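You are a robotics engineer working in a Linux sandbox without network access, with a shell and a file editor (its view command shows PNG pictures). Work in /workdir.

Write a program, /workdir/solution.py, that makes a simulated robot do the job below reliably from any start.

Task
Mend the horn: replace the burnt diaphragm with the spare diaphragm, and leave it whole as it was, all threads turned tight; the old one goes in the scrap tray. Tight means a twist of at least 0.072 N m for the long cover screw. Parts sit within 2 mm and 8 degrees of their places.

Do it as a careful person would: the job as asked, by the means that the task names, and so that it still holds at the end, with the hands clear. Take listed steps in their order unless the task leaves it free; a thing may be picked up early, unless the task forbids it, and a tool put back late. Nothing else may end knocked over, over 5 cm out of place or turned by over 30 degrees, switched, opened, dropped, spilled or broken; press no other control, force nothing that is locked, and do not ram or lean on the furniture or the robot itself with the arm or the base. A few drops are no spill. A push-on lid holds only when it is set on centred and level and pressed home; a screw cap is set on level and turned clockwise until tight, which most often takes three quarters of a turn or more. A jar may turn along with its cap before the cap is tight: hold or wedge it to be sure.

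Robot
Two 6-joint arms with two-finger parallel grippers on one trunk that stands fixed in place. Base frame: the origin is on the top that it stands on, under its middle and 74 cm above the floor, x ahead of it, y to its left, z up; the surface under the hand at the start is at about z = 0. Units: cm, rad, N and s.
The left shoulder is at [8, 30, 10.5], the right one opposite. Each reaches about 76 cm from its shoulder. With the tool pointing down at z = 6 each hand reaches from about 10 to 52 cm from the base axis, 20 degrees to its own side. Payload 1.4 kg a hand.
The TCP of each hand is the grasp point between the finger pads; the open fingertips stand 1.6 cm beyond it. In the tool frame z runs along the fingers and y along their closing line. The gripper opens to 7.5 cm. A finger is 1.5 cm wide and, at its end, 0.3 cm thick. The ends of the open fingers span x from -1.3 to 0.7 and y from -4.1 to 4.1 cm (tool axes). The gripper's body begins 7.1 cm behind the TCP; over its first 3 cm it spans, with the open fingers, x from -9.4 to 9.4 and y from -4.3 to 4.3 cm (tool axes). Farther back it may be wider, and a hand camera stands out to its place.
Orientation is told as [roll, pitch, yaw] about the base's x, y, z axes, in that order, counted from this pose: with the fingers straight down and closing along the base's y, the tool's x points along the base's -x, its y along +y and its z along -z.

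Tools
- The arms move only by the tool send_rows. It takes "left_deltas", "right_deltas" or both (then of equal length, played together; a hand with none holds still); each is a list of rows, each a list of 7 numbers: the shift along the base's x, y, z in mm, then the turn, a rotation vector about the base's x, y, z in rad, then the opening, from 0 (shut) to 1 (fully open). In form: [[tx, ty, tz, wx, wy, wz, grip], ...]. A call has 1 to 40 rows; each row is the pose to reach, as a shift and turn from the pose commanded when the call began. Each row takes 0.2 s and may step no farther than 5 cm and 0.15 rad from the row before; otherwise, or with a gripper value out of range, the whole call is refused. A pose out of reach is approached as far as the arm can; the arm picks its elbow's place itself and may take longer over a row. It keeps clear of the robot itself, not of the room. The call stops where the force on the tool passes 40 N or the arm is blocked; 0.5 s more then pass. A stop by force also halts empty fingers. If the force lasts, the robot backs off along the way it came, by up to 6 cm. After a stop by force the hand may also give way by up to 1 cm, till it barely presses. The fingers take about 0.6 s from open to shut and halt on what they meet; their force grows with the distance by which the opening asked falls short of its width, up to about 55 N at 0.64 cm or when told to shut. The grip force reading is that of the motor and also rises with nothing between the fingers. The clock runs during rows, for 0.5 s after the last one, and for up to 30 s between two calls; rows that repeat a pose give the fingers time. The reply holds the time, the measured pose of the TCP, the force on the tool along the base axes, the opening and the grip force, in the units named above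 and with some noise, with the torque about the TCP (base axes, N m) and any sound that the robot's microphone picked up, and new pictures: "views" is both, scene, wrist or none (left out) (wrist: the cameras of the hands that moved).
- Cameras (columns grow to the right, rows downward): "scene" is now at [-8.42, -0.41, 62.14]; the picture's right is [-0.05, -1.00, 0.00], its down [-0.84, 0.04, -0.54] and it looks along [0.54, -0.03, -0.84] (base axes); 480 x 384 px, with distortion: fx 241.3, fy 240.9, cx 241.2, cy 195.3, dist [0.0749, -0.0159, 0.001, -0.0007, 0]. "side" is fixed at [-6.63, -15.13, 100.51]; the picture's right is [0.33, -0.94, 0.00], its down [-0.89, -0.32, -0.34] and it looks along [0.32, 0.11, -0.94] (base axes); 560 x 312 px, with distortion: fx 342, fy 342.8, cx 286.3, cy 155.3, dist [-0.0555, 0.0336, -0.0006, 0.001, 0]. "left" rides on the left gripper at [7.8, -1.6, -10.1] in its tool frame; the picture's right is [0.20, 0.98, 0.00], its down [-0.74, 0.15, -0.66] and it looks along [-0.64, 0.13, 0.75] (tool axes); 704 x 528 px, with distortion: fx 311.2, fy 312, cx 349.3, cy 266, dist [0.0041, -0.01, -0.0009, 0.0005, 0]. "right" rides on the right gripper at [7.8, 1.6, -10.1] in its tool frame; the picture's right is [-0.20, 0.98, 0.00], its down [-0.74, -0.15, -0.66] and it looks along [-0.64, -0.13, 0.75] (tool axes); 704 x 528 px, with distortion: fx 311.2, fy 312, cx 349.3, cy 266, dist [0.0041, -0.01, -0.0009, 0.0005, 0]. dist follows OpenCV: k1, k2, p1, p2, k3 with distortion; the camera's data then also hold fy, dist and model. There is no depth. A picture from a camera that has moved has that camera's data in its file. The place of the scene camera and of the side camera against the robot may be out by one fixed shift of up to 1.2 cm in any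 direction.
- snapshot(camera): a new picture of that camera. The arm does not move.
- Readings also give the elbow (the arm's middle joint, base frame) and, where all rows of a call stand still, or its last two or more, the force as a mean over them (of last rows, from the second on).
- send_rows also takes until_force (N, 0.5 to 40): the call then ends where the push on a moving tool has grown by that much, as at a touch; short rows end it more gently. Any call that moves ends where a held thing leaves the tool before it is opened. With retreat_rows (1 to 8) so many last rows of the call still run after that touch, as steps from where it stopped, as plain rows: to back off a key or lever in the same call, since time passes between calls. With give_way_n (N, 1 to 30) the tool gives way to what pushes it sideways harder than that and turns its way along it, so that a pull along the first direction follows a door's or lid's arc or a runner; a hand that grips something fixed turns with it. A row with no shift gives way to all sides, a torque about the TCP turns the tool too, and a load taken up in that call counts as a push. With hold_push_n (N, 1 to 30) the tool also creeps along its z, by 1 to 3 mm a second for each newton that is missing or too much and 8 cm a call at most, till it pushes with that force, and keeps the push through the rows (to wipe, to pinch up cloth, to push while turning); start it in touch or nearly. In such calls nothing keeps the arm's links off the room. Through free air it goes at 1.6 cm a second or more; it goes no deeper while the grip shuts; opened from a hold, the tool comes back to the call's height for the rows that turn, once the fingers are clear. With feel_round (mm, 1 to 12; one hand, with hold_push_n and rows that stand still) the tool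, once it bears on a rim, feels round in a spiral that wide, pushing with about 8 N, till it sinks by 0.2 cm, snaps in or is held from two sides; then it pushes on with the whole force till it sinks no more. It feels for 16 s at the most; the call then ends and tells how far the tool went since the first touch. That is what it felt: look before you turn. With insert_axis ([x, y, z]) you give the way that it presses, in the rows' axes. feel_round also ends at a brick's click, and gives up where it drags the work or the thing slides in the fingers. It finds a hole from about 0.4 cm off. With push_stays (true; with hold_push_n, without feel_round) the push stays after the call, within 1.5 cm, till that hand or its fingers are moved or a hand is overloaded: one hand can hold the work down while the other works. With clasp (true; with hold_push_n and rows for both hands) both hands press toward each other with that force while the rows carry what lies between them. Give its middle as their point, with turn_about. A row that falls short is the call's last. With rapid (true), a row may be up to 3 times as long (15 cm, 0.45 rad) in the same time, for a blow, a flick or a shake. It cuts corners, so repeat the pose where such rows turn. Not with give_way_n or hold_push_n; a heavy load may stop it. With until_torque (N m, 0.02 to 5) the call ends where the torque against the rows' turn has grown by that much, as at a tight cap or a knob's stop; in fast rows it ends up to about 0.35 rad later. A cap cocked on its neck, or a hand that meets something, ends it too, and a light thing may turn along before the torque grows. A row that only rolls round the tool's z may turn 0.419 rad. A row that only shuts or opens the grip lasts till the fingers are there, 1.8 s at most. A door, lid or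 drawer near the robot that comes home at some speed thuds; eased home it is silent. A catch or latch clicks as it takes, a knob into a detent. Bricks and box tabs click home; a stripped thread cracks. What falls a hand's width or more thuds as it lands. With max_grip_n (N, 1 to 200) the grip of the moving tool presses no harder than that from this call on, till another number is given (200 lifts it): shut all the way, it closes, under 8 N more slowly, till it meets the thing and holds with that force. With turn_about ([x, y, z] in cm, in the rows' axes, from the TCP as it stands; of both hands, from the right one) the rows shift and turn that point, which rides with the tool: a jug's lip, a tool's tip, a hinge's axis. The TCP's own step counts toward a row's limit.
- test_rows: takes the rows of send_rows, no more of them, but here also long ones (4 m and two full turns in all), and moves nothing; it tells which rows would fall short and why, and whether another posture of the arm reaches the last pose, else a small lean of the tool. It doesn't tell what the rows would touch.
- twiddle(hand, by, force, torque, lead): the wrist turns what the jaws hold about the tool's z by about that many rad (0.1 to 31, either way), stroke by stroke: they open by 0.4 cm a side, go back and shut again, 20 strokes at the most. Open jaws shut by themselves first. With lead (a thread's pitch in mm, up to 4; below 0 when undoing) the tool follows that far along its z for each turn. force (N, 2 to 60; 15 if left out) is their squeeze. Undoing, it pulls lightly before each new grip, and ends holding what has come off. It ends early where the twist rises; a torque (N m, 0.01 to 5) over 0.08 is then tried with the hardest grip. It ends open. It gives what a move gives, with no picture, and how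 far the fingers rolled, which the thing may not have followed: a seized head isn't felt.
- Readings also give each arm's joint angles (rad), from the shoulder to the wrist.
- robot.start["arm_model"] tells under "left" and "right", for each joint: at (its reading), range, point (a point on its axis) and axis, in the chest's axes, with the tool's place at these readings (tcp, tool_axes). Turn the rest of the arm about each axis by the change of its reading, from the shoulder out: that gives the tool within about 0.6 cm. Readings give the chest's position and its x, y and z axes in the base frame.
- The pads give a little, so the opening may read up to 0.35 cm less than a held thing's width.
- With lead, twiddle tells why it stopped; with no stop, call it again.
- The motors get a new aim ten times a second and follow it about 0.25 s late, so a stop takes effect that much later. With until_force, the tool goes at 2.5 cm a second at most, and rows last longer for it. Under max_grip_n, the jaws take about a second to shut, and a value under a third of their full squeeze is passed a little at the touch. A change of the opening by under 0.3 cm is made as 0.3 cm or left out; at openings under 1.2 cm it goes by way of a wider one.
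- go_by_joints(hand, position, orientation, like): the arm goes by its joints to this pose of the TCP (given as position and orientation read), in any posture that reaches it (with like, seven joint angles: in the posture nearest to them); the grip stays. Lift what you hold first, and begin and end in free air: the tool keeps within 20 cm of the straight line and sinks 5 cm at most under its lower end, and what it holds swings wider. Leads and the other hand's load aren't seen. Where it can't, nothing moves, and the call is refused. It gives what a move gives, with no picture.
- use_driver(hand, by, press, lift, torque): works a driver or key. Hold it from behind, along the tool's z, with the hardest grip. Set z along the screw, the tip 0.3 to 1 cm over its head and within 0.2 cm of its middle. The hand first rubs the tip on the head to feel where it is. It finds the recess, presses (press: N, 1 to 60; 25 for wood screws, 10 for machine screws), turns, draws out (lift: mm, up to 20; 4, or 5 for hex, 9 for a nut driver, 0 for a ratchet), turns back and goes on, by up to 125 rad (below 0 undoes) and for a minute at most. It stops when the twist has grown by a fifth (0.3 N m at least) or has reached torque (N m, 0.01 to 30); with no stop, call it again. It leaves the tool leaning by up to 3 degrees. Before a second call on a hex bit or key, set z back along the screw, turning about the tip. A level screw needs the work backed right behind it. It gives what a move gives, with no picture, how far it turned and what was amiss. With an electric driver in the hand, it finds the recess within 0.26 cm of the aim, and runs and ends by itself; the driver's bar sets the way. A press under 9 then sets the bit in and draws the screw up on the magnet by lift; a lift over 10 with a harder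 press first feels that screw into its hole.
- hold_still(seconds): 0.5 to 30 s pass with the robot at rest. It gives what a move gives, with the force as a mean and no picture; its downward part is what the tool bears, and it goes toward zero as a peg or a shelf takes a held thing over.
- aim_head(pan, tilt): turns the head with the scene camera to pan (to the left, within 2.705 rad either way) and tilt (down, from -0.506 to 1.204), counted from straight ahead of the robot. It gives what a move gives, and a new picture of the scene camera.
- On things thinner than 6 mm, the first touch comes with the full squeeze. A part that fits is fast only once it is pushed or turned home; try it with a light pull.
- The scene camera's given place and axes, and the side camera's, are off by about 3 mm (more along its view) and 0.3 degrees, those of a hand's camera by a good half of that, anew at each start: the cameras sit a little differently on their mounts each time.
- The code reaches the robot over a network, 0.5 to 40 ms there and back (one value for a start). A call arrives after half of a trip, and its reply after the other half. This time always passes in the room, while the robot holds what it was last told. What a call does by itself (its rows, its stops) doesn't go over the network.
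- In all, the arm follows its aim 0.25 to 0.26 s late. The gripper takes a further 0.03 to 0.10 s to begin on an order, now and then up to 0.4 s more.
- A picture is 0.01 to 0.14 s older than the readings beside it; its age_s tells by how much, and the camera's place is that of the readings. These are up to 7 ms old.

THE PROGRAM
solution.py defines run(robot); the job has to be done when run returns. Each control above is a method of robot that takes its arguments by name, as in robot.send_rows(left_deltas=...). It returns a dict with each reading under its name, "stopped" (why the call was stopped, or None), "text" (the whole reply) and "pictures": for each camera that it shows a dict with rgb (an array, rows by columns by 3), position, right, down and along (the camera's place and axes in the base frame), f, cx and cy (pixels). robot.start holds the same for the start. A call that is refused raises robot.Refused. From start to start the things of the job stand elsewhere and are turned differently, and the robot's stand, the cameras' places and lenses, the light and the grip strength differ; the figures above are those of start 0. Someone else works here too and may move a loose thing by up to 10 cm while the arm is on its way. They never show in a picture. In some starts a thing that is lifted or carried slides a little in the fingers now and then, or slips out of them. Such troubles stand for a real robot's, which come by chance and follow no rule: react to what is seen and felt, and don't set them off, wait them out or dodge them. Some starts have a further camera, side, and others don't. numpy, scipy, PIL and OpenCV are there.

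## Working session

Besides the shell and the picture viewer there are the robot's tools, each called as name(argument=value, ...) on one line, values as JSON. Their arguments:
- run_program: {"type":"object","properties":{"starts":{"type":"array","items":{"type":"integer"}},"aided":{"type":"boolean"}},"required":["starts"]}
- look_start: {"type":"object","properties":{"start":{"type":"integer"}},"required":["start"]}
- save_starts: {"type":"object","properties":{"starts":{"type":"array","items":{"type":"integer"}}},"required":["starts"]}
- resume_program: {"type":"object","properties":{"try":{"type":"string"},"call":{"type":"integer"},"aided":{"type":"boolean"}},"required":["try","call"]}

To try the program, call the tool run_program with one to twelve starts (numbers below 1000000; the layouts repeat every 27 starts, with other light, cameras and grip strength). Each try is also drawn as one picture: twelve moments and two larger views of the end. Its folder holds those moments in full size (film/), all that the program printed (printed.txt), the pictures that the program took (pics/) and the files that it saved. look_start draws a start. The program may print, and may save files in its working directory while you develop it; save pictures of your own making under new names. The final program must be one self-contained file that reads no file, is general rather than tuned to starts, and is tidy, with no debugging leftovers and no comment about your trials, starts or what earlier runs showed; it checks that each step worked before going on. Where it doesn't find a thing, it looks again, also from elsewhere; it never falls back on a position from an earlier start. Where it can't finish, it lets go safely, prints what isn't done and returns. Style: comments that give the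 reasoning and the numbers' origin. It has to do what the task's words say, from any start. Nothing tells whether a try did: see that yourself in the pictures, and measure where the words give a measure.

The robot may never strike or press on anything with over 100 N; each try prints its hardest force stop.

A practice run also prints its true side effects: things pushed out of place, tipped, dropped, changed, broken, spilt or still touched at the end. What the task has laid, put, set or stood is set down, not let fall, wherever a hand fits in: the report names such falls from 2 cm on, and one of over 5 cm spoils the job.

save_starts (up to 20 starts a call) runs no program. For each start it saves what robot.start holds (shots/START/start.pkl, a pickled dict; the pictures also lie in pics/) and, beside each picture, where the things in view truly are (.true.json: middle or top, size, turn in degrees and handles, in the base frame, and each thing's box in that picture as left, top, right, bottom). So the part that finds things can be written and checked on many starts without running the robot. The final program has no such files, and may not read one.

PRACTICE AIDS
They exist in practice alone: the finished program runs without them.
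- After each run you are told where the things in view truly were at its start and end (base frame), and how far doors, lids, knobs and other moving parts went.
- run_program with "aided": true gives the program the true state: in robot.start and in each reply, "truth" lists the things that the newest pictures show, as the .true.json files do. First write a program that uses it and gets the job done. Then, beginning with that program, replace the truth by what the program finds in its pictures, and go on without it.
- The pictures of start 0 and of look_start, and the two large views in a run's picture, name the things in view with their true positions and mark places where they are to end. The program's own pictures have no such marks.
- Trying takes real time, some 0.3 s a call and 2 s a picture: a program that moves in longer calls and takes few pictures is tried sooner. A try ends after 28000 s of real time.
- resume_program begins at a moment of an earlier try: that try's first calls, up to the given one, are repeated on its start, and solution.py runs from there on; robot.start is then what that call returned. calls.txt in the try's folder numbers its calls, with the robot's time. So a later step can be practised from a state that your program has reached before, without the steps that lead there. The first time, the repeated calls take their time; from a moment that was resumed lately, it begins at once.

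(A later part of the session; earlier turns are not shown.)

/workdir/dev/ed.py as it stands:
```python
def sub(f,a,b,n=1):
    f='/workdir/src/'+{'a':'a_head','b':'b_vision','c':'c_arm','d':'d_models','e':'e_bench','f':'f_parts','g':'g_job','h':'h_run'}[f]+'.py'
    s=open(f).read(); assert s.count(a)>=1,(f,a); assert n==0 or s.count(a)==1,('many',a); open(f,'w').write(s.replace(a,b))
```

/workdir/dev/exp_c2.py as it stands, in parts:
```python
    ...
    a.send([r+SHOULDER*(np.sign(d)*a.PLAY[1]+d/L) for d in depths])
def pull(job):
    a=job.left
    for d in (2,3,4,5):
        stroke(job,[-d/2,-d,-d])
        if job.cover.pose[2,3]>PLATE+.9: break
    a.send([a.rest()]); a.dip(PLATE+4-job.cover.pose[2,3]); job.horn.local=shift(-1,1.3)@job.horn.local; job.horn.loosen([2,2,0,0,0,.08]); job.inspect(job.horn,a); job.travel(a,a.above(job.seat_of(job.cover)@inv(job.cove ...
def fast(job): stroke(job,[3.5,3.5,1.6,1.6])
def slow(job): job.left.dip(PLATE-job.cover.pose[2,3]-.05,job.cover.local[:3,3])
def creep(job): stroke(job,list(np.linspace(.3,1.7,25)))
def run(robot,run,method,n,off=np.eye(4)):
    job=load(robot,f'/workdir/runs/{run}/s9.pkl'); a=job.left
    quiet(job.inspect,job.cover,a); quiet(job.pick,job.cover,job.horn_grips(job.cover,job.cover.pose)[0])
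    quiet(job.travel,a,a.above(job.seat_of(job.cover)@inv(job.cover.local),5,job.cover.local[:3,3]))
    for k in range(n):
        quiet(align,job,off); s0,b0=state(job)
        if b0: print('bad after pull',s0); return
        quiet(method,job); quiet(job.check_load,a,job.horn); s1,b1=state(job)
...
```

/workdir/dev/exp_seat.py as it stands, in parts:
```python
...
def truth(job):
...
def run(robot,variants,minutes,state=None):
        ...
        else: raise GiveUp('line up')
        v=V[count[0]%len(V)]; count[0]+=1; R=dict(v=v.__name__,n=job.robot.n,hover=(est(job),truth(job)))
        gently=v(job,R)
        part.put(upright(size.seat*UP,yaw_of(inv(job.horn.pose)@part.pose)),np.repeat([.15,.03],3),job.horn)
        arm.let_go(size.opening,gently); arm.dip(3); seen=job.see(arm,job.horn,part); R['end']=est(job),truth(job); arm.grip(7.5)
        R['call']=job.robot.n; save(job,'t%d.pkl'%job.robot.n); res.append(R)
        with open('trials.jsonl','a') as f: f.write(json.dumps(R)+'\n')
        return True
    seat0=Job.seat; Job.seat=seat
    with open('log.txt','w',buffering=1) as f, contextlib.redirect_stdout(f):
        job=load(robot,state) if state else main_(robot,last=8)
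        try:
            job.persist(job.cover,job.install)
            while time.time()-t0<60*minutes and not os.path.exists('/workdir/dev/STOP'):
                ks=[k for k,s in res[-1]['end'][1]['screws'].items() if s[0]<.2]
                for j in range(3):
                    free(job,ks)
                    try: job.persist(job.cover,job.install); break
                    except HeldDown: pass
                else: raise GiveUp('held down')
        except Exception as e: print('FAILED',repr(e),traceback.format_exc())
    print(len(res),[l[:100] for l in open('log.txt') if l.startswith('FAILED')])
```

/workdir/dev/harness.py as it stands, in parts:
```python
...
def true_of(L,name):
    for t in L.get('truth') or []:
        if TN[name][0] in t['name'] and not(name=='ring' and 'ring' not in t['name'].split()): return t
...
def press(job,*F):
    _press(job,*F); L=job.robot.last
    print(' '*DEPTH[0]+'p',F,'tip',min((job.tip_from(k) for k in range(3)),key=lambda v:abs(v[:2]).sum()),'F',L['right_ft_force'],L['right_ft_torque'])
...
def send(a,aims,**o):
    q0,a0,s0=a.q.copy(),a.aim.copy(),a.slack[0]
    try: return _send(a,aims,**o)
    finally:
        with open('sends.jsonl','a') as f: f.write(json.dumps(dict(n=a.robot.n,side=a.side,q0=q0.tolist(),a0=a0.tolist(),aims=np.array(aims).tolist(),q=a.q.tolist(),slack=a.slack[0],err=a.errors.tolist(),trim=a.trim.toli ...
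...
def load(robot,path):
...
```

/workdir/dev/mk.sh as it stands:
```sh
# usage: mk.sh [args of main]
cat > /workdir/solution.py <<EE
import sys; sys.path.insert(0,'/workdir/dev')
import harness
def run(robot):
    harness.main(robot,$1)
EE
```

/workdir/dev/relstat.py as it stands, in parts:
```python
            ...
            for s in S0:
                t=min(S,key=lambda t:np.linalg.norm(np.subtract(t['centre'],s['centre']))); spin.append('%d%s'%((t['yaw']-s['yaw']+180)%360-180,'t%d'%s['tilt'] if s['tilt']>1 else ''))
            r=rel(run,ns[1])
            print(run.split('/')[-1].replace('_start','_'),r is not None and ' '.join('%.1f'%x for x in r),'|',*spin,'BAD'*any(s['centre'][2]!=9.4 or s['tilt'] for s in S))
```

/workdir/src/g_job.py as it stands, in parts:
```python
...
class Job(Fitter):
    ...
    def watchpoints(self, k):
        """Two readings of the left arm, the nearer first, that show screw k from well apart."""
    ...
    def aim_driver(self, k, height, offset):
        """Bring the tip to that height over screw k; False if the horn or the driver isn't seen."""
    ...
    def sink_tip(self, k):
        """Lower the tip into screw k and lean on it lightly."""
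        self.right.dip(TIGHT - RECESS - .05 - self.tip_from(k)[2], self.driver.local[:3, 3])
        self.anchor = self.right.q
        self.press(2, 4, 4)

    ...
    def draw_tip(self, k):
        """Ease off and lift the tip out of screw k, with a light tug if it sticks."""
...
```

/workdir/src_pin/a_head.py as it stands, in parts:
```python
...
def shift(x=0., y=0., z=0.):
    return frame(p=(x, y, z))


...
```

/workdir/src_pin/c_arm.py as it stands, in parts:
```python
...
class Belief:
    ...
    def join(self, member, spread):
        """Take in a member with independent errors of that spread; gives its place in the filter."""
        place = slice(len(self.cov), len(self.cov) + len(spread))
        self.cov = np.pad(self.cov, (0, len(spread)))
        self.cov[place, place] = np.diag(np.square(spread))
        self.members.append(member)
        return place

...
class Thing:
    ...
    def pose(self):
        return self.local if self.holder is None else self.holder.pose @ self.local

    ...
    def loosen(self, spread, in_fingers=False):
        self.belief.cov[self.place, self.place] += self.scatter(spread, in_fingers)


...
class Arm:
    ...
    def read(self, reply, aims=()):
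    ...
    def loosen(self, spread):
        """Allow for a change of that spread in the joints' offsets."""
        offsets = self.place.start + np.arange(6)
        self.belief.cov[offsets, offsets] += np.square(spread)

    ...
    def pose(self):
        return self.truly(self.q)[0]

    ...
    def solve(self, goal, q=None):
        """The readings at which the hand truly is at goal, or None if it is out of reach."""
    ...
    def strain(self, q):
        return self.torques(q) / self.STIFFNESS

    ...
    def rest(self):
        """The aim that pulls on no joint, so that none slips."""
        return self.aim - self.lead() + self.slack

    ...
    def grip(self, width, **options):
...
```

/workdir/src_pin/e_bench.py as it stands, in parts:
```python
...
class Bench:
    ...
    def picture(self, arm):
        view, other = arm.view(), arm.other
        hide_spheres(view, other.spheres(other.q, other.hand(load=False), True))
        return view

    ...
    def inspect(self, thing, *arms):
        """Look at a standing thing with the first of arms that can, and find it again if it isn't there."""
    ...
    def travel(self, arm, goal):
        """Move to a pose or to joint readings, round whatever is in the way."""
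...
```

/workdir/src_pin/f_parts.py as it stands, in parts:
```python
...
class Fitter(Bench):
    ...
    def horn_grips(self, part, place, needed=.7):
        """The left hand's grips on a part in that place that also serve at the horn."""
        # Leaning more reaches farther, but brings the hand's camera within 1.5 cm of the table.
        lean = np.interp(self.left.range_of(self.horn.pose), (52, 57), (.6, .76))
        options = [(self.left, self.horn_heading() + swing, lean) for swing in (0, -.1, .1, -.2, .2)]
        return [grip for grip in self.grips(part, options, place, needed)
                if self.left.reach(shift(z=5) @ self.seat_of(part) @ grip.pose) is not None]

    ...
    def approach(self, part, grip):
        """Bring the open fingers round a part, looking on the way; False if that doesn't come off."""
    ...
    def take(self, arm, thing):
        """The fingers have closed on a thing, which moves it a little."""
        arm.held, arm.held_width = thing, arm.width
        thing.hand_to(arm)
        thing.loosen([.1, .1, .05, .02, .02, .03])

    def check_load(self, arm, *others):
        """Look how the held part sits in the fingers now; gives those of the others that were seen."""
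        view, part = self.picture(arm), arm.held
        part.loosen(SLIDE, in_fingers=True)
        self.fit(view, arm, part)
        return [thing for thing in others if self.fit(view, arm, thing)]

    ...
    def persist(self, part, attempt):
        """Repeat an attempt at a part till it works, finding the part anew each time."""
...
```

```bash
cd /workdir; grep -n "sink_tip\|^ *p \|on_screw\|##\|^ *X\|STOPPED\|inspect\|right.dip\|\.M" runs/080_start201/log.txt | cut -c1-170 | head -50
```

```text
1:> inspect(cover, left) #335 t569
11:   !! STOPPED 351 send_rows stopped in row 2 (left hand): the held thing left the tool; the commanded pose is now the measured one
12:   ## 351 stopped in row 2 (left hand): the held thing left the tool; the commanded pose is now the measured one
17: > inspect(cover, left) #355 t600
19:> inspect(cover, left) #357 t603
22:  > inspect(horn, left) #358 t604
28:> inspect(cover, left) #361 t610
64:> inspect(horn, left) #399 t666
76:> sink_tip(2) #413 t693
77: = right.dip(-0.97, [13.21  0.04  8.55]) 0.31 at [30.52  1.34 26.57] w 4.18 F [-1.1, -3.4, 0.6] calls 3
78: p (2, 4, 4) tip [-0.11  0.05 10.86] F [-0.2, 1.4, 2.7] [-0.01, 0.08, -0.04]
81:= on_screw(2, 0.25, 10.85, 11.35) True [-0.04  0.03 10.88]
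82:p (7, 7, 10, 10, 13, 13, 13, 13, 10, 7, 5) tip [-0.05  0.07 10.92] F [2.0, 1.8, 4.6] [-0.04, 0.08, -0.05]
83:p (3, 0, 0) tip [ 0.1  -0.08 10.93] F [0.4, 1.8, 0.2] [-0.22, 0.12, -0.05]
84:= right.dip(1.37, [13.21  0.04  8.55]) -0.05 at [30.21  0.73 28.31] w 4.18 F [0.9, 2.2, -1.2] calls 3
95:> sink_tip(0) #436 t726
96: = right.dip(-1.15, [13.25  0.02  8.52]) 0.18 at [36.68  4.58 26.59] w 4.18 F [-1.6, -2.6, 2.0] calls 3
97: p (2, 4, 4) tip [-0.03  0.1  10.94] F [2.2, 1.6, 1.6] [0.07, -0.02, -0.01]
100:= on_screw(0, 0.25, 10.85, 11.35) True [ 0.    0.04 10.89]
101:p (7, 7, 10, 10, 13, 13, 13, 13, 10, 7, 5) tip [-0.11  0.1  10.78] F [0.2, -0.4, 0.7] [0.19, 0.04, -0.24]
102:p (3, 0, 0) tip [ 0.01 -0.06 10.77] F [-1.0, -1.3, -4.1] [-0.04, 0.11, -0.39]
103:= right.dip(1.53, [13.25  0.02  8.52]) 1.46 at [36.83  4.37 26.65] w 4.18 F [2.4, 2.4, -3.6] calls 1
104:p (-1, -2, 0, 0) tip [ 0.   -0.09 10.79] F [-0.8, -0.9, -5.5] [0.05, -0.06, 0.0]
105:= right.dip(1.51, [13.25  0.02  8.52]) 1.47 at [36.84  4.36 26.68] w 4.18 F [2.5, 3.1, -3.6] calls 1
106:p (-1, -2, 0, 0) tip [ 0.05 -0.14 10.82] F [1.7, 1.2, -0.7] [-0.03, 0.06, -0.02]
107:= right.dip(1.48, [13.25  0.02  8.52]) -0.05 at [36.45  3.89 28.22] w 4.18 F [2.2, 1.3, -2.8] calls 3
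110: .M 454 l horn 0.95/207 step [-0.8 -5.3 -0.  -0.  -0.1  5.7] sd [0.6 0.8 0.6 0.2 0.1 0.2] ERR [-8.  -9.3  0.1] mm yaw -2 tilt 0
121:> sink_tip(1) #462 t765
122: = right.dip(-1.06, [13.25  0.    8.51]) 0.33 at [30.23  7.71 26.56] w 4.18 F [-2.8, -5.4, -2.1] calls 3
123: p (2, 4, 4) tip [-0.16  0.04 10.91] F [-0.1, 0.9, 1.3] [0.09, -0.01, 0.03]
126:= on_screw(1, 0.25, 10.85, 11.35) True [-0.03 -0.   10.92]
127:p (7, 7, 10, 10, 13, 13, 13, 13, 10, 7, 5) tip [ 1.45 -1.02 10.83] F [0.8, -0.9, 0.5] [-0.02, -0.14, -0.32]
128:p (3, 0, 0) tip [ 1.56 -1.19 10.86] F [1.2, 0.7, -0.8] [-0.17, -0.07, -0.36]
129:= right.dip(1.44, [13.24  0.    8.51]) -0.19 at [31.21  6.31 28.29] w 4.18 F [1.1, 1.5, -3.1] calls 2
133:  X  476 l horn 0.00/0 step [ 0.  0.  0. -0. -0.  0.] sd [1.8 1.9 0.9 0.3 0.3 0.4] ERR [-34.2 -55.3   0.1] mm yaw -91 tilt 0
134:  X  476 l cover 0.14/25 step [ 4.  -1.2  3.1 -0.4 -0.6  0.2] sd [1.7 1.6 1.  0.4 0.3 0.4] ERR [-29.1 -60.1   0.3] mm yaw -92 tilt 0
139: > inspect(horn, left) #479 t796
140:  X  481 l horn 0.01/1 step [-0.   0.1 -0.   0.   0.   0. ] sd [2.1 2.2 1.5 0.4 0.3 0.4] ERR [-34.2 -55.3   0.1] mm yaw -91 tilt 0
142:  X  483 l horn 0.07/8 step [10.2 -0.2  5.  -0.5 -1.2  0.6] sd [2.1 2.4 1.6 0.4 0.3 0.4] ERR [-34.2 -55.3   0.1] mm yaw -91 tilt 0
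144:  X  483 l horn 0.55/97 step [ 1.7  2.   0.3 -0.2 -0.   1.5] sd [12.2 12.3  1.6  0.4  0.5  5.7] ERR [ -7.8 -10.6  -0.5] mm yaw -128 tilt 0
150:  X  492 l horn 0.44/49 step [-2.   0.7  1.  -0.1 -0.1  0. ] sd [12.5 12.7  2.6  0.4  0.5  5.8] ERR [ -3.2 -10.4  -0.5] mm yaw -100 tilt 0
152:  X  494 l horn 0.44/49 step [-1.7  1.4  0.6 -0.1 -0.  -2.1] sd [12.5 12.8  2.6  0.5  0.5  5.8] ERR [ -3.2 -10.4  -0.5] mm yaw -100 tilt 0
159:  X  502 l horn 0.46/50 step [-2.  -0.3  0.9 -0.1 -0.1 -0. ] sd [12.7 13.1  3.3  0.5  0.6  5.8] ERR [-3.4 -9.7 -0.5] mm yaw -100 tilt 0
161:  X  504 l horn 0.40/45 step [-1.1  0.5  0.7 -0.1 -0.1 -2. ] sd [12.6 13.1  3.3  0.5  0.6  5.8] ERR [-3.4 -9.7 -0.5] mm yaw -100 tilt 0
168:  X  512 l horn 0.39/49 step [-1.1 -1.4  1.5  0.  -0.2  1.2] sd [12.5 13.7  3.9  0.4  0.8  5.8] ERR [-3.5 -8.5 -0.5] mm yaw -124 tilt 0
170:  X  514 l horn 0.38/53 step [-0.4 -0.5  0.6 -0.1 -0.1 -0.9] sd [12.6 13.8  3.9  0.5  0.8  5.8] ERR [-3.5 -8.5 -0.5] mm yaw -124 tilt 0
188:    self.inspect(self.horn, self.left)
193:  File "/workdir/src/e_bench.py", line 221, in inspect
```

```bash
cd /workdir; cat >> dev/exp_seat.py <<'E'
def probe(robot,state):
    job=load(robot,state); out=[]
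    def note(tag):
        job.picture(job.left); L=job.robot.last; sh=true_of(L,'driver'); h=true_of(L,'horn')
        out.append('%s %s tz %.2f shaft %s horn %s'%(tag,truth(job)['screws'].get(k),L['right_ft_torque'][2],sh and (sh['now'],sh['pivot']),h['yaw']))
    with open('log.txt','w',buffering=1) as f, contextlib.redirect_stdout(f):
        job.inspect(job.horn,job.left); job.travel(job.left,job.watchpoints(0)[0])
        for k in (2,0):
            job.aim_driver(k,LOOSE+.35,np.zeros(2)); job.sink_tip(k); note('sunk %d'%k)
            for F in (7,10,13,15,15,15,15,10,5,3,0):
                job.press(F,F); note(F)
            job.draw_tip(k); note('drawn')
    print('\n'.join(out))
E
cat > solution.py <<'E'
import sys; sys.path.insert(0,'/workdir/dev')
import exp_seat
def run(robot):
    exp_seat.probe(robot,'/workdir/runs/080_start201/t399.pkl')
E
```

```text
(no output)
```

resume_program(try="080_start201", call=399, aided=true)

```text
start 201: the program ran to its end; ended at 760 s after 83 calls; force stops 0; side effects: hn horn was pushed out of place; hn pad was pushed out of place; hn drivers power is still touched; picture: runs/081_start201/film.png
truly, at the start (base frame, cm): spare diaphragm middle [15.5, 0.4, 0.8], turned 167.0 degrees; blue driver cover middle [33.2, 5.0, 9.8], turned -90.0 degrees; scrap top [33.8, 33.0, 0.4], turned -90.0 degrees; way bar (green end pushed in: it drives in; red: o middle [37.8, -27.3, 10.8], slid to -0.5 (shut -0.5, open 0.5); scrap tray middle [33.8, 33.0, 1.5], turned -90.0 degrees; electric cross screwdriver middle [37.8, -27.7, 15.9], turned -16.0 degrees; tool block middle [41.6, -29.2, 3.5], turned -19.0 degrees; cross screwdriver middle [45.7, -30.6, 10.1], turned -19.0 degrees; spirit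 bottle middle [18.3, -23.0, 4.1], turned -91.0 degrees; screw block middle [21.8, 21.0, 1.3], turned -90.0 degrees; speaker horn middle [32.8, 5.0, 4.2], turned -90.0 degrees; pink packing pad middle [23.3, -13.0, 0.4], turned -90.0 degrees; leaflet middle [56.9, 3.8, 13.3], turned -105.0 degrees
truly, at the end (base frame, cm): spare diaphragm middle [30.9, -3.8, 8.6], turned 103.0 degrees; clamping ring middle [31.0, -3.8, 9.5], turned 101.0 degrees; blue driver cover middle [30.5, -3.9, 9.8], turned 103.0 degrees; long cover screw middle [26.9, -4.6, 9.4], turned -63.0 degrees; long cover screw middle [33.7, -6.7, 9.4], turned 156.0 degrees; long cover screw middle [32.2, 0.2, 9.4], turned -101.0 degrees; burnt diaphragm middle [33.6, 33.0, 1.2], turned -32.0 degrees; scrap top [33.8, 33.0, 0.4], turned -90.0 degrees; electric cross screwdriver middle [37.2, 4.2, 27.5], turned 47.0 degrees; way bar (green end pushed in: it drives in; red: o middle [37.1, 4.9, 22.4], slid to -0.5 (shut -0.5, open 0.5); electric cross screwdriver shaft middle [37.8, 4.9, 17.1], turned to 16595.4 degrees (shut 0.0, open 360.0); screw block middle [21.8, 21.0, 1.3], turned -90.0 degrees; scrap tray middle [33.8, 33.0, 1.5], turned -90.0 degrees; speaker horn middle [30.9, -3.7, 4.2], turned 102.0 degrees; leaflet middle [59.6, 4.1, 13.3], turned -99.0 degrees; cross screwdriver middle [45.7, -30.6, 10.1], turned -19.0 degrees
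truly, parts that move: way bar (green end pushed in: it drives in; red: o slides from -5 (shut) to 5 (open) mm: -5 at the start, -5 to -5 on the way, -5 at the end; electric cross screwdriver shaft turns from 0 (shut) to 360 (open) degrees: 14915 at the start, 14915 to 16595.4 on the way, 16595.4 at the end
sunk 2 [0.07, np.float64(9.4), 0, 65.0] tz -0.03 shaft (14915.0, [30.7, 1.4, 11.0]) horn -90.0
7 [0.07, np.float64(9.4), 0, 65.0] tz -0.05 shaft (14915.0, [30.7, 1.4, 10.9]) horn -90.0
10 [0.07, np.float64(9.4), 0, 65.0] tz -0.03 shaft (14915.0, [30.7, 1.4, 10.9]) horn -90.0
13 [0.07, np.float64(9.4), 0, 65.0] tz -0.14 shaft (14958.0, [30.8, 1.4, 10.8]) horn -90.0
15 [0.01, np.float64(9.4), 0, -126.0] tz -0.59 shaft (15131.5, [31.7, -1.1, 10.8]) horn 79.0
15 [0.03, np.float64(9.4), 0, -78.0] tz -0.71 shaft (15531.8, [25.4, 0.4, 10.8]) horn 127.0
15 [0.02, np.float64(9.4), 0, -161.0] tz -0.81 shaft (16178.9, [31.4, 2.5, 10.8]) horn 44.0
15 [0.02, np.float64(9.4), 0, -178.0] tz -0.47 shaft (16522.0, [33.3, -1.4, 10.8]) horn 27.0
10 [0.08, np.float64(9.4), 0, -117.0] tz -0.30 shaft (16582.2, [32.4, -0.1, 10.8]) horn 88.0
5 [0.03, np.float64(9.4), 0, -103.0] tz -0.35 shaft (16595.4, [32.2, 0.2, 10.8]) horn 102.0
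3 [0.03, np.float64(9.4), 0, -103.0] tz -0.29 shaft (16595.4, [32.2, 0.2, 10.8]) horn 102.0
0 [0.03, np.float64(9.4), 0, -103.0] tz -0.25 shaft (16595.4, [32.2, 0.2, 10.8]) horn 102.0
drawn [0.03, np.float64(9.4), 0, -101.0] tz 0.01 shaft (16595.4, [32.5, 0.6, 13.1]) horn 102.0
sunk 0 [0.05, np.float64(9.4), 0, -63.0] tz -0.01 shaft (16595.4, [36.6, 4.0, 8.5]) horn 102.0
7 [0.05, np.float64(9.4), 0, -63.0] tz 0.00 shaft (16595.4, [35.0, 2.1, 6.6]) horn 102.0
10 [0.05, np.float64(9.4), 0, -63.0] tz 0.04 shaft (16595.4, [33.9, 0.8, 5.3]) horn 102.0
13 [0.05, np.float64(9.4), 0, -63.0] tz 0.00 shaft (16595.4, [34.0, 0.7, 5.0]) horn 102.0
15 [0.05, np.float64(9.4), 0, -63.0] tz -0.01 shaft (16595.4, [34.0, 0.6, 4.3]) horn 102.0
15 [0.05, np.float64(9.4), 0, -63.0] tz -0.03 shaft (16595.4, [34.0, 0.6, 4.3]) horn 102.0
15 [0.05, np.float64(9.4), 0, -63.0] tz 0.02 shaft (16595.4, [34.0, 0.6, 4.3]) horn 102.0
15 [0.05, np.float64(9.4), 0, -63.0] tz 0.01 shaft (16595.4, [34.0, 0.6, 4.3]) horn 102.0
10 [0.05, np.float64(9.4), 0, -63.0] tz 0.01 shaft (16595.4, [34.0, 0.6, 4.3]) horn 102.0
5 [0.05, np.float64(9.4), 0, -63.0] tz 0.00 shaft (16595.4, [35.6, 2.4, 5.9]) horn 102.0
3 [0.05, np.float64(9.4), 0, -63.0] tz -0.02 shaft (16595.4, [36.6, 3.4, 7.1]) horn 102.0
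0 [0.05, np.float64(9.4), 0, -63.0] tz -0.02 shaft (16595.4, [38.2, 5.4, 9.3]) horn 102.0
drawn [0.05, np.float64(9.4), 0, -63.0] tz -0.01 shaft (16595.4, [38.1, 5.2, 12.2]) horn 102.0
```

```bash
cd /workdir; cat >> dev/exp_seat.py <<'E'
def probe2(robot,state):
    job=load(robot,state); out=[]; a=job.left; c=job.cover
    def note(tag):
        job.picture(job.left); L=job.robot.last; h=true_of(L,'horn'); cv=true_of(L,'cover')
        out.append('%.1f hand %.2f F %s horn %s t%d cover %s t%d %s'%(tag,c.pose[2,3]-PLATE,L['left_ft_force'],h['centre'],h['tilt'],cv['centre'],cv['tilt'],[(float(s[1]),s[2],int(s[3])) for s in truth(job)['screws'].values()]))
    with open('log.txt','w',buffering=1) as f, contextlib.redirect_stdout(f):
        job.approach(c,job.horn_grips(c,c.pose)[0]); a.grip(0,max_grip_n=20); job.take(a,c); a.forces['weight']=(c.local[:3,3],.9*UP)
        P=a.pose; q=a.q
        for F in np.arange(0,12,1.):
            a.forces['pull']=(c.local[:3,3],F*UP); aim=a.solve(shift(z=.5)@P)
            a.send([aim+a.trim+a.strain(aim)]*3); note(F)
            if true_of(job.robot.last,'cover')['centre'][2]>11.8: break
    print('\n'.join(out))
E
sed -i 's/exp_seat.probe(/exp_seat.probe2(/' solution.py
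```

```text
(no output)
```

resume_program(try="080_start201", call=399, aided=true)

```text
start 201: the program ran to its end; ended at 697 s after 31 calls; force stops 0; side effects: hn drivers power is still touched; picture: runs/082_start201/film.png
truly, at the start (base frame, cm): spare diaphragm middle [15.5, 0.4, 0.8], turned 167.0 degrees; blue driver cover middle [33.2, 5.0, 9.8], turned -90.0 degrees; scrap top [33.8, 33.0, 0.4], turned -90.0 degrees; way bar (green end pushed in: it drives in; red: o middle [37.8, -27.3, 10.8], slid to -0.5 (shut -0.5, open 0.5); scrap tray middle [33.8, 33.0, 1.5], turned -90.0 degrees; electric cross screwdriver middle [37.8, -27.7, 15.9], turned -16.0 degrees; tool block middle [41.6, -29.2, 3.5], turned -19.0 degrees; cross screwdriver middle [45.7, -30.6, 10.1], turned -19.0 degrees; spirit bottle middle [18.3, -23.0, 4.1], turned -91.0 degrees; screw block middle [21.8, 21.0, 1.3], turned -90.0 degrees; speaker horn middle [32.8, 5.0, 4.2], turned -90.0 degrees; pink packing pad middle [23.3, -13.0, 0.4], turned -90.0 degrees; leaflet middle [56.9, 3.8, 13.3], turned -105.0 degrees
truly, at the end (base frame, cm): blue driver cover middle [33.7, 4.8, 10.1], turned -101.0 degrees; burnt diaphragm middle [33.6, 33.0, 1.2], turned -32.0 degrees; scrap top [33.8, 33.0, 0.4], turned -90.0 degrees; electric cross screwdriver middle [26.7, -32.5, 29.5], turned -7.0 degrees; way bar (green end pushed in: it drives in; red: o middle [26.9, -32.0, 24.4], slid to -0.5 (shut -0.5, open 0.5); electric cross screwdriver shaft middle [26.9, -32.5, 19.1], turned to 14915.0 degrees (shut 0.0, open 360.0); speaker horn middle [32.8, 5.0, 4.2], turned -90.0 degrees; cross screwdriver middle [45.7, -30.6, 10.1], turned -19.0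 degrees; leaflet middle [56.9, 3.8, 13.3], turned -105.0 degrees; spirit bottle middle [18.3, -23.0, 4.1], turned -91.0 degrees; tool block middle [41.6, -29.2, 3.5], turned -19.0 degrees; pink packing pad middle [23.3, -13.0, 0.4], turned -90.0 degrees; screw block middle [21.8, 21.0, 1.3], turned -90.0 degrees; scrap tray middle [33.8, 33.0, 1.5], turned -90.0 degrees
truly, parts that move: way bar (green end pushed in: it drives in; red: o slides from -5 (shut) to 5 (open) mm: -5 at the start, -5 to -5 on the way, -5 at the end; electric cross screwdriver shaft turns from 0 (shut) to 360 (open) degrees: 14915 at the start, 14915 to 14915 on the way, 14915 at the end
0.0 hand 0.69 F [0.4, -1.2, -2.2] horn [32.8, 5.0, 4.2] t0 cover [33.7, 4.8, 10.1] t4 [(9.5, 9, -155), (9.6, 4, 53), (9.5, 6, 66)]
1.0 hand 1.02 F [-0.4, -0.1, -2.0] horn [32.8, 5.0, 4.2] t0 cover [33.7, 4.8, 10.1] t4 [(9.5, 9, -155), (9.6, 4, 53), (9.5, 6, 66)]
2.0 hand 1.56 F [0.2, -0.5, -1.9] horn [32.8, 5.0, 4.2] t0 cover [33.7, 4.8, 10.1] t4 [(9.5, 9, -155), (9.6, 4, 53), (9.5, 6, 66)]
3.0 hand 2.23 F [-0.8, -0.3, -1.1] horn [32.8, 5.0, 4.2] t0 cover [33.7, 4.8, 10.1] t4 [(9.5, 9, -155), (9.5, 6, 66)]
4.0 hand 2.88 F [0.6, 0.1, -0.2] horn [32.8, 5.0, 4.2] t0 cover [33.7, 4.8, 10.1] t4 [(9.5, 9, -155), (9.5, 6, 66)]
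5.0 hand 3.42 F [0.6, -0.5, 0.0] horn [32.8, 5.0, 4.2] t0 cover [33.7, 4.8, 10.1] t4 [(9.5, 9, -155)]
6.0 hand 3.99 F [-1.0, 0.5, -1.0] horn [32.8, 5.0, 4.2] t0 cover [33.7, 4.8, 10.1] t4 [(9.5, 9, -155)]
7.0 hand 4.73 F [-0.5, -0.4, -1.2] horn [32.8, 5.0, 4.2] t0 cover [33.7, 4.8, 10.1] t4 [(9.5, 9, -155)]
8.0 hand 5.19 F [-0.7, -0.4, -1.6] horn [32.8, 5.0, 4.2] t0 cover [33.7, 4.8, 10.1] t4 []
9.0 hand 5.93 F [1.2, 0.5, -1.9] horn [32.8, 5.0, 4.2] t0 cover [33.7, 4.8, 10.1] t4 []
10.0 hand 6.69 F [-0.2, -1.1, -1.1] horn [32.8, 5.0, 4.2] t0 cover [33.7, 4.8, 10.1] t4 []
11.0 hand 7.46 F [0.5, 0.0, -0.6] horn [32.8, 5.0, 4.2] t0 cover [33.7, 4.8, 10.1] t4 []
```

```bash
cd /workdir; head -16 runs/082_start201/log.txt | cut -c1-190; ls runs/082_start201/pics | grep left.png | head -8
```

```text
= left.grip(5.40) None at [31.9   5.09 17.59] w 5.30 F [0.6, -0.6, -0.7] calls 2
X  403 l horn 0.00/0 step [0. 0. 0. 0. 0. 0.] sd [0.5 0.5 0.5 0.1 0.1 0.2] ERR [-7.  -8.9  0.1] mm yaw -2 tilt 0
X  403 l cover 0.22/38 step [ 0.4  0.3  0.4 -0.1  0.   0.1] sd [0.5 0.5 0.5 0.2 0.2 0.2] ERR [-11.   -7.2  -2.7] mm yaw 9 tilt 4
= left.grip(0) None at [32.26  5.24 17.7 ] w 0.00 F [-1.5, 0.0, -1.4] calls 3
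455_left.png
460_left.png
462_left.png
464_left.png
466_left.png
468_left.png
470_left.png
472_left.png
```

```bash
cd /workdir; cat > solution.py <<'E'
import sys; sys.path.insert(0,'/workdir/dev')
import exp_seat
def run(robot):
    for k in range(3):
        T=robot.snapshot(camera='left')['truth']
        C=[(t['centre'],t['yaw'],t.get('tilt')) for t in T if 'cover' in t['name']]; print(C)
        robot.hold_still(seconds=1.5)
    if all(c[2]==0 for c in C): exp_seat.probe2(robot,'/workdir/runs/080_start201/t399.pkl')
E
```

```text
(no output)
```

resume_program(try="080_start201", call=399, aided=true)

```text
start 201: the program ran to its end; ended at 672 s after 6 calls; force stops 0; side effects: hn drivers power is still touched; picture: runs/083_start201/film.png
truly, at the start (base frame, cm): spare diaphragm middle [15.5, 0.4, 0.8], turned 167.0 degrees; blue driver cover middle [33.2, 5.0, 9.8], turned -90.0 degrees; scrap top [33.8, 33.0, 0.4], turned -90.0 degrees; way bar (green end pushed in: it drives in; red: o middle [37.8, -27.3, 10.8], slid to -0.5 (shut -0.5, open 0.5); scrap tray middle [33.8, 33.0, 1.5], turned -90.0 degrees; electric cross screwdriver middle [37.8, -27.7, 15.9], turned -16.0 degrees; tool block middle [41.6, -29.2, 3.5], turned -19.0 degrees; cross screwdriver middle [45.7, -30.6, 10.1], turned -19.0 degrees; spirit bottle middle [18.3, -23.0, 4.1], turned -91.0 degrees; screw block middle [21.8, 21.0, 1.3], turned -90.0 degrees; speaker horn middle [32.8, 5.0, 4.2], turned -90.0 degrees; pink packing pad middle [23.3, -13.0, 0.4], turned -90.0 degrees; leaflet middle [56.9, 3.8, 13.3], turned -105.0 degrees
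truly, at the end (base frame, cm): blue driver cover middle [33.7, 4.8, 10.1], turned -101.0 degrees; long cover screw middle [37.4, 4.2, 9.5], turned -155.0 degrees; long cover screw middle [32.0, 8.8, 9.6], turned 53.0 degrees; long cover screw middle [30.7, 1.8, 9.5], turned 66.0 degrees; burnt diaphragm middle [33.6, 33.0, 1.2], turned -32.0 degrees; scrap top [33.8, 33.0, 0.4], turned -90.0 degrees; electric cross screwdriver middle [26.7, -32.5, 29.5], turned -7.0 degrees; way bar (green end pushed in: it drives in; red: o middle [26.9, -32.0, 24.4], slid to -0.5 (shut -0.5, open 0.5); electric cross screwdriver shaft middle [26.9, -32.5, 19.1], turned to 14915.0 degrees (shut 0.0, open 360.0); speaker horn middle [32.8, 5.0, 4.2], turned -90.0 degrees; screw block middle [21.8, 21.0, 1.3], turned -90.0 degrees; leaflet middle [56.9, 3.8, 13.3], turned -105.0 degrees; cross screwdriver middle [45.7, -30.6, 10.1], turned -19.0 degrees; pink packing pad middle [23.3, -13.0, 0.4], turned -90.0 degrees; spirit bottle middle [18.3, -23.0, 4.1], turned -91.0 degrees; tool block middle [41.6, -29.2, 3.5], turned -19.0 degrees
truly, parts that move: way bar (green end pushed in: it drives in; red: o slides from -5 (shut) to 5 (open) mm: -5 at the start, -5 to -5 on the way, -5 at the end; electric cross screwdriver shaft turns from 0 (shut) to 360 (open) degrees: 14915 at the start, 14915 to 14915 on the way, 14915 at the end
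[([33.7, 4.8, 10.1], -101.0, 4), ([37.4, 4.2, 9.5], -155.0, 9), ([32.0, 8.8, 9.6], 53.0, 4), ([30.7, 1.8, 9.5], 66.0, 6)]
[([33.7, 4.8, 10.1], -101.0, 4), ([37.4, 4.2, 9.5], -155.0, 9), ([32.0, 8.8, 9.6], 53.0, 4), ([30.7, 1.8, 9.5], 66.0, 6)]
[([33.7, 4.8, 10.1], -101.0, 4), ([37.4, 4.2, 9.5], -155.0, 9), ([32.0, 8.8, 9.6], 53.0, 4), ([30.7, 1.8, 9.5], 66.0, 6)]
```

```bash
cd /workdir; cat > /tmp/y.py <<'E'
import re
src=open('/workdir/dev/relstat.py').read()
src=src.replace("spin.append('%d%s'%((t['yaw']-s['yaw']+180)%360-180,'t%d'%s['tilt'] if s['tilt']>1 else ''))","""k=int(np.argmin([np.linalg.norm(np.subtract(t['centre'],h[0]['centre'])[:2]-4.1*np.array([np.cos(a),np.sin(a)])) for a in np.radians([0,120,-120])])); OUT.append((k,s['yaw'],t['yaw'],t['centre'][2]==9.4))""")
src=src[:src.index("            print(run")]
OUT=[]; exec(src)
for k in range(3):
    print(k,' '.join('%d>%d'%(a,b) for kk,a,b,ok in sorted(OUT) if kk==k and ok))
E
python /tmp/y.py
```

```text
0 -168>-169 -167>109 -106>-99 -94>174 -88>-69 -81>-80 -74>-70 -14>-14 -2>7 6>6 7>7 9>60 33>38 76>-148 77>77 128>128 135>-149 145>122 153>153 162>166
1 -176>-158 -171>-172 -169>-118 -163>-149 -162>65 -161>-161 -158>-178 -152>-154 -139>-137 -133>177 -130>-127 -121>-114 -120>-107 -114>-114 -92>-5 -88>-90 -87>-70 -75>-94 -70>-67 -68>-68 -62>-63 -54>-55 -20>34 -14>-17 -8>-123 -4>-3 10>18 14>16 16>29 22>20 25>2 38>65 61>72 73>75 75>76 76>76 109>92 117>118 123>124 124>124 128>129 133>133 146>145 146>146 159>159 162>162 163>-157 164>159 167>147 168>169
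2 -175>-175 -153>154 -108>-111 -55>-52 -54>-57 -47>-47 -38>-46 -18>-17 -13>-13 -10>1 2>26 9>13 9>32 10>10 10>17 11>18 13>13 15>-5 33>32 33>99 35>31 37>43 38>38 45>82 45>87 53>36 60>-5 60>55 63>64 64>97 72>75 76>76 78>79 83>80 90>73 91>93 92>64 104>120 111>78 114>152 116>116 122>122 123>121 124>123 126>166 129>125 133>135 134>-151 142>-111 148>121 177>-178 178>-140 179>-175
```

```bash
cd /workdir; python - <<'E'
s=open('dev/exp_seat.py').read()
s=s[:s.index('def probe(')]
a=s.index("                ks=[k for"); b=s.index("        except Exception as e")
s=s[:a]+"                job.persist(job.cover,job.install)\n"+s[b:]
s=s.replace("    seat0=Job.seat; Job.seat=seat\n","    seat0=Job.seat; Job.seat=seat; ccf=Job.cover_comes_free; Job.cover_comes_free=lambda job: pull(job) if res else ccf(job)\n")
s+='''
def pull(job):
    a=job.left; c=job.cover; P=a.pose
    def note(tag):
        job.picture(job.left); L=job.robot.last; h=true_of(L,'horn'); cv=true_of(L,'cover')
        print('PULL %.1f hand %.2f Fz %s horn %s t%d y%d cover %s t%d %s'%(tag,c.pose[2,3]-PLATE,L['left_ft_force'][2],h['centre'],h['tilt'],h['yaw'],cv['centre'],cv['tilt'],[(float(s[1]),s[2],int(s[3])) for s in truth(job)['screws'].values()]))
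    for F in np.arange(0,14,1.5):
        a.forces['pull']=(c.local[:3,3],F*UP); aim=a.solve(shift(z=.5)@P)
        a.send([aim+a.trim+a.strain(aim)]*3)
        if VERBOSE: note(F)
        if c.pose[2,3]-PLATE>1.5: break
    del a.forces['pull']; a.send([a.rest()]*2); note(F)
    job.horn.loosen([.5,.5,0,0,0,.05]); job.check_load(a,job.horn)
    return True
VERBOSE=False
'''
open('dev/exp_seat.py','w').write(s)
E
cat > solution.py <<'E'
import sys; sys.path.insert(0,'/workdir/dev')
import exp_seat
def run(robot):
    exp_seat.VERBOSE=True
    exp_seat.run(robot,['low','held','light','lightlow'],7,'/workdir/runs/075_start201/s9.pkl')
E
```

```text
(no output)
```

resume_program(try="075_start201", call=335, aided=true)

```text
start 201: the program ran to its end; ended at 938 s after 221 calls; force stops 0; side effects: hn horn was pushed out of place; hn drivers power is still touched; picture: runs/084_start201/film.png
truly, at the start (base frame, cm): spare diaphragm middle [15.5, 0.4, 0.8], turned 167.0 degrees; blue driver cover middle [33.2, 5.0, 9.8], turned -90.0 degrees; scrap top [33.8, 33.0, 0.4], turned -90.0 degrees; way bar (green end pushed in: it drives in; red: o middle [37.8, -27.3, 10.8], slid to -0.5 (shut -0.5, open 0.5); scrap tray middle [33.8, 33.0, 1.5], turned -90.0 degrees; electric cross screwdriver middle [37.8, -27.7, 15.9], turned -16.0 degrees; tool block middle [41.6, -29.2, 3.5], turned -19.0 degrees; cross screwdriver middle [45.7, -30.6, 10.1], turned -19.0 degrees; spirit bottle middle [18.3, -23.0, 4.1], turned -91.0 degrees; screw block middle [21.8, 21.0, 1.3], turned -90.0 degrees; speaker horn middle [32.8, 5.0, 4.2], turned -90.0 degrees; pink packing pad middle [23.3, -13.0, 0.4], turned -90.0 degrees; leaflet middle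 [56.9, 3.8, 13.3], turned -105.0 degrees
truly, at the end (base frame, cm): spare diaphragm middle [24.9, 12.4, 10.3], turned -68.0 degrees; clamping ring middle [25.4, 12.3, 11.2], turned -66.0 degrees; blue driver cover middle [25.3, 12.2, 11.6], turned -57.0 degrees; burnt diaphragm middle [33.6, 33.0, 1.2], turned -32.0 degrees; scrap top [33.8, 33.0, 0.4], turned -90.0 degrees; electric cross screwdriver middle [18.2, -40.8, 25.7], turned -43.0 degrees; way bar (green end pushed in: it drives in; red: o middle [17.4, -39.5, 20.8], slid to -0.5 (shut -0.5, open 0.5); electric cross screwdriver shaft middle [15.9, -38.9, 15.7], turned to 14915.0 degrees (shut 0.0, open 360.0); scrap tray middle [33.8, 33.0, 1.5], turned -90.0 degrees; screw block middle [20.1, 22.7, 1.6], turned -110.0 degrees; spirit bottle middle [18.3, -23.0, 4.1], turned -91.0 degrees; speaker horn middle [24.6, 12.5, 5.6], turned -48.0 degrees; cross screwdriver middle [45.7, -30.6, 10.1], turned -19.0 degrees; tool block middle [41.6, -29.2, 3.5], turned -19.0 degrees; pink packing pad middle [23.3, -13.0, 0.4], turned -90.0 degrees
truly, parts that move: way bar (green end pushed in: it drives in; red: o slides from -5 (shut) to 5 (open) mm: -5 at the start, -5 to -5 on the way, -5 at the end; electric cross screwdriver shaft turns from 0 (shut) to 360 (open) degrees: 14915 at the start, 14915 to 14915 on the way, 14915 at the end
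2 ["FAILED GiveUp('the horn is nowhere to be seen') Traceback (most recent call last):\n"]
```

```bash
cd /workdir; python dev/trials.py 084 all | cut -c1-260; grep PULL runs/084_start201/log.txt | head -24
```

```text
084_start201 371 lightlow [-0.4, 0.8, 9.9] low ([0.3, 0.5, 5.8, 0.3, 0.6, -0.0], [[0.07, 9.7, 1, 124.0], [0.07, 9.6, 1, 11.0]]) end [-0.04, 0.0, 0.0, 0, 0.0] {} [1.0, 1.0]
084_start201 420 low [0.0, 0.7, 11.2] low ([-0.0, 1.0, 6.2, 0.9, 0.8, 0.1], [[0.0, 9.6, 1, 71.0], [0.21, 9.7, 1, 125.0], [0.07, 9.6, 1, 10.0]]) end [-0.04, 0.0, 0.1, 0, 0.0] {} [19.0, 10.0, 19.0]
lightlow n 1 screws 3 bad 0 fatal 0 spin>15: 0.00 >50: 0.00 height [5.8 5.8 5.8]
low n 1 screws 3 bad 0 fatal 0 spin>15: 0.67 >50: 0.00 height [6.2 6.2 6.2]
PULL 0.0 hand 0.15 Fz -1.2 horn [32.8, 5.0, 4.2] t0 y-90 cover [33.3, 5.0, 9.9] t0 [(9.4, 0, 125), (9.4, 0, 10)]
PULL 1.5 hand 0.30 Fz -4.0 horn [32.8, 5.0, 4.2] t0 y-90 cover [33.3, 5.0, 10.2] t0 [(9.4, 0, 125), (9.4, 0, 10)]
PULL 3.0 hand 0.23 Fz -4.3 horn [32.8, 5.0, 4.2] t0 y-90 cover [33.3, 5.0, 10.2] t0 [(9.4, 0, 125), (9.4, 0, 10)]
PULL 4.5 hand 0.16 Fz -6.7 horn [32.8, 5.0, 4.2] t0 y-90 cover [33.3, 5.0, 10.2] t0 [(9.4, 0, 125), (9.4, 0, 10)]
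PULL 6.0 hand 0.15 Fz -5.8 horn [32.8, 5.0, 4.2] t0 y-90 cover [33.4, 5.0, 10.3] t1 [(9.4, 0, 125), (9.5, 1, 11)]
PULL 7.5 hand 2.71 Fz -0.6 horn [32.8, 5.0, 4.2] t0 y-90 cover [34.5, 4.2, 13.1] t3 [(12.4, 3, 51), (12.0, 3, 127), (12.3, 3, 12)]
PULL 7.5 hand 3.29 Fz -1.2 horn [32.8, 5.0, 4.2] t0 y-90 cover [34.5, 4.2, 13.1] t3 [(12.4, 3, 51), (12.0, 3, 127), (12.3, 3, 12)]
PULL 0.0 hand 0.42 Fz -3.3 horn [32.8, 5.0, 4.2] t0 y-90 cover [33.2, 5.1, 10.2] t0 [(9.4, 0, 115), (9.4, 0, 29)]
PULL 1.5 hand 0.36 Fz -2.9 horn [32.8, 5.0, 4.2] t0 y-90 cover [33.2, 5.1, 10.2] t0 [(9.4, 0, 115), (9.4, 0, 29)]
PULL 3.0 hand 0.33 Fz -4.9 horn [32.8, 5.0, 4.2] t0 y-90 cover [33.2, 5.1, 10.2] t0 [(9.4, 0, 115), (9.4, 0, 29)]
PULL 4.5 hand 0.27 Fz -7.7 horn [32.8, 5.0, 4.2] t0 y-90 cover [33.2, 5.1, 10.2] t0 [(9.4, 0, 114), (9.4, 0, 29)]
PULL 6.0 hand 0.19 Fz -8.1 horn [32.8, 5.0, 4.2] t0 y-90 cover [33.2, 5.1, 10.2] t0 [(9.4, 0, 115), (9.4, 0, 29)]
PULL 7.5 hand 0.16 Fz -7.4 horn [32.8, 5.0, 4.2] t0 y-90 cover [33.2, 5.0, 10.2] t1 [(9.5, 1, 113), (9.4, 1, 29)]
PULL 9.0 hand 0.40 Fz -8.2 horn [32.8, 5.0, 4.2] t0 y-89 cover [33.3, 4.9, 10.4] t6 [(9.4, 0, 68), (10.1, 6, 104), (9.6, 6, 143)]
PULL 10.5 hand 0.36 Fz -10.5 horn [32.8, 5.0, 4.2] t0 y-89 cover [33.3, 4.9, 10.5] t6 [(9.4, 0, 67), (10.1, 6, 104), (9.6, 6, 143)]
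PULL 12.0 hand 0.31 Fz -13.9 horn [32.8, 5.0, 4.2] t0 y-89 cover [33.3, 4.9, 10.5] t6 [(9.4, 0, 67), (10.1, 6, 104), (9.6, 6, 143)]
PULL 13.5 hand 0.29 Fz -14.4 horn [32.8, 5.0, 4.2] t0 y-90 cover [33.3, 4.8, 10.5] t6 [(9.4, 0, 67), (10.1, 6, 104), (9.7, 6, 143)]
PULL 13.5 hand 0.86 Fz -3.0 horn [32.8, 5.0, 4.2] t0 y-89 cover [33.3, 4.9, 10.5] t6 [(9.4, 0, 67), (10.1, 6, 104), (9.7, 6, 143)]
PULL 0.0 hand 0.39 Fz -3.8 horn [29.1, 7.4, 4.2] t0 y-68 cover [29.2, 8.4, 10.2] t0 [(9.4, 0, 81), (9.5, 4, 70), (9.8, 1, 162)]
PULL 1.5 hand 0.35 Fz -4.6 horn [29.1, 7.4, 4.2] t0 y-68 cover [29.2, 8.4, 10.2] t0 [(9.4, 0, 80), (9.5, 4, 70), (9.8, 0, 162)]
PULL 3.0 hand 0.31 Fz -5.1 horn [29.1, 7.4, 4.2] t0 y-68 cover [29.2, 8.4, 10.2] t0 [(9.4, 0, 80), (9.5, 4, 70), (9.8, 0, 162)]
PULL 4.5 hand 0.28 Fz -5.3 horn [29.1, 7.4, 4.2] t0 y-68 cover [29.2, 8.4, 10.2] t1 [(9.4, 0, 79), (9.5, 4, 70), (9.8, 0, 162)]
PULL 6.0 hand 0.23 Fz -8.1 horn [29.1, 7.4, 4.2] t0 y-68 cover [29.2, 8.4, 10.2] t1 [(9.4, 0, 78), (9.5, 2, 70), (9.8, 1, 162)]
PULL 7.5 hand 0.25 Fz -8.5 horn [29.1, 7.4, 4.2] t0 y-68 cover [29.2, 8.4, 10.3] t1 [(9.4, 0, 78), (9.5, 1, 70), (9.8, 1, 162)]
```

```bash
cd /workdir; for f in runs/0[3-7]*/log.txt; do awk -v f=$f '/=== STEP/{s=$3} /cover_comes_free\(\) False/{print f,"step",s,"heldDown"} /cover slipped/{print f,"step",s,"slip"}' $f; done | sed 's/runs\///; s/\/log.txt//' | uniq -c | tr '\n' ';' | sed 's/  */ /g'; echo; grep -l "STEP 5 " runs/0[3-7]*/log.txt | wc -l; for r in 062 064 071; do for f in runs/${r}_*/log.txt; do echo -n "$(basename $(dirname $f)) $(grep -h '^FAILED' $f | cut -c1-90); "; done; done
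```

```text
 3 056_start8 step 9 slip; 1 064_start56 step 4 slip; 1 064_start72 step 9 slip; 1 071_start101 step 9 slip; 1 071_start55 step 9 slip; 1 075_start206 step 4 slip; 1 075_start206 step 9 slip; 1 075_start58 step 4 slip; 1 076_start201 step heldDown;
65
062_start24 ; 062_start25 ; 062_start40 ; 062_start41 ; 062_start42 ; 062_start43 ; 062_start7 ; 062_start8 ; 064_start48 ; 064_start55 FAILED take the driver GiveUp('the driver could not be gripped'); 064_start56 FAILED take off the cover GiveUp('the cover is nowhere to be seen'); 064_start57 ; 064_start58 FAILED lay the spare diaphragm ready GiveUp('the right arm is held up on its way'); 064_start59 ; 064_start60 FAILED tighten the cover screws GiveUp('screw 2 could not be turned'); 064_start63 FAILED put the driver back GiveUp('the hole in the tool block was not found'); 064_start64 FAILED put in the ring GiveUp('the ring could not be moved'); 064_start65 ; 064_start72 ; 064_start77 ; 071_start100 ; 071_start101 ; 071_start102 ; 071_start103 ; 071_start104 ; 071_start112 ; 071_start55 ; 071_start58 ; 071_start63 ; 071_start64 ; 071_start82 ; 071_start85 ; 
```

```bash
cd /workdir; cp -r src src_bak8; cat > /tmp/e2.py <<'E'
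from ed import sub
sub('f','''        # The cover's screws hang 5 mm out of it. If it is held while they enter their threads, they are
        # wrenched aside and jam. So it is let go with their tips just over the holes, and they guide it home.
        if part is not self.cover:
            arm.dip(size.seat - part.pose[2, 3] - .05, part.local[:3, 3])
''','''        # The cover's screws hang 5 mm out of it. Held while they enter their threads, it wrenches them aside,
        # and a fall jolts them. So it is let go with their tips 1 mm over the holes, and they guide it home.
        arm.dip(size.seat + (.62 if part is self.cover else -.05) - part.pose[2, 3], part.local[:3, 3])
''')
E
cd dev; PYTHONPATH=. python /tmp/e2.py; cd ..; bash dev/mk.sh ""
```

```text
(no output)
```

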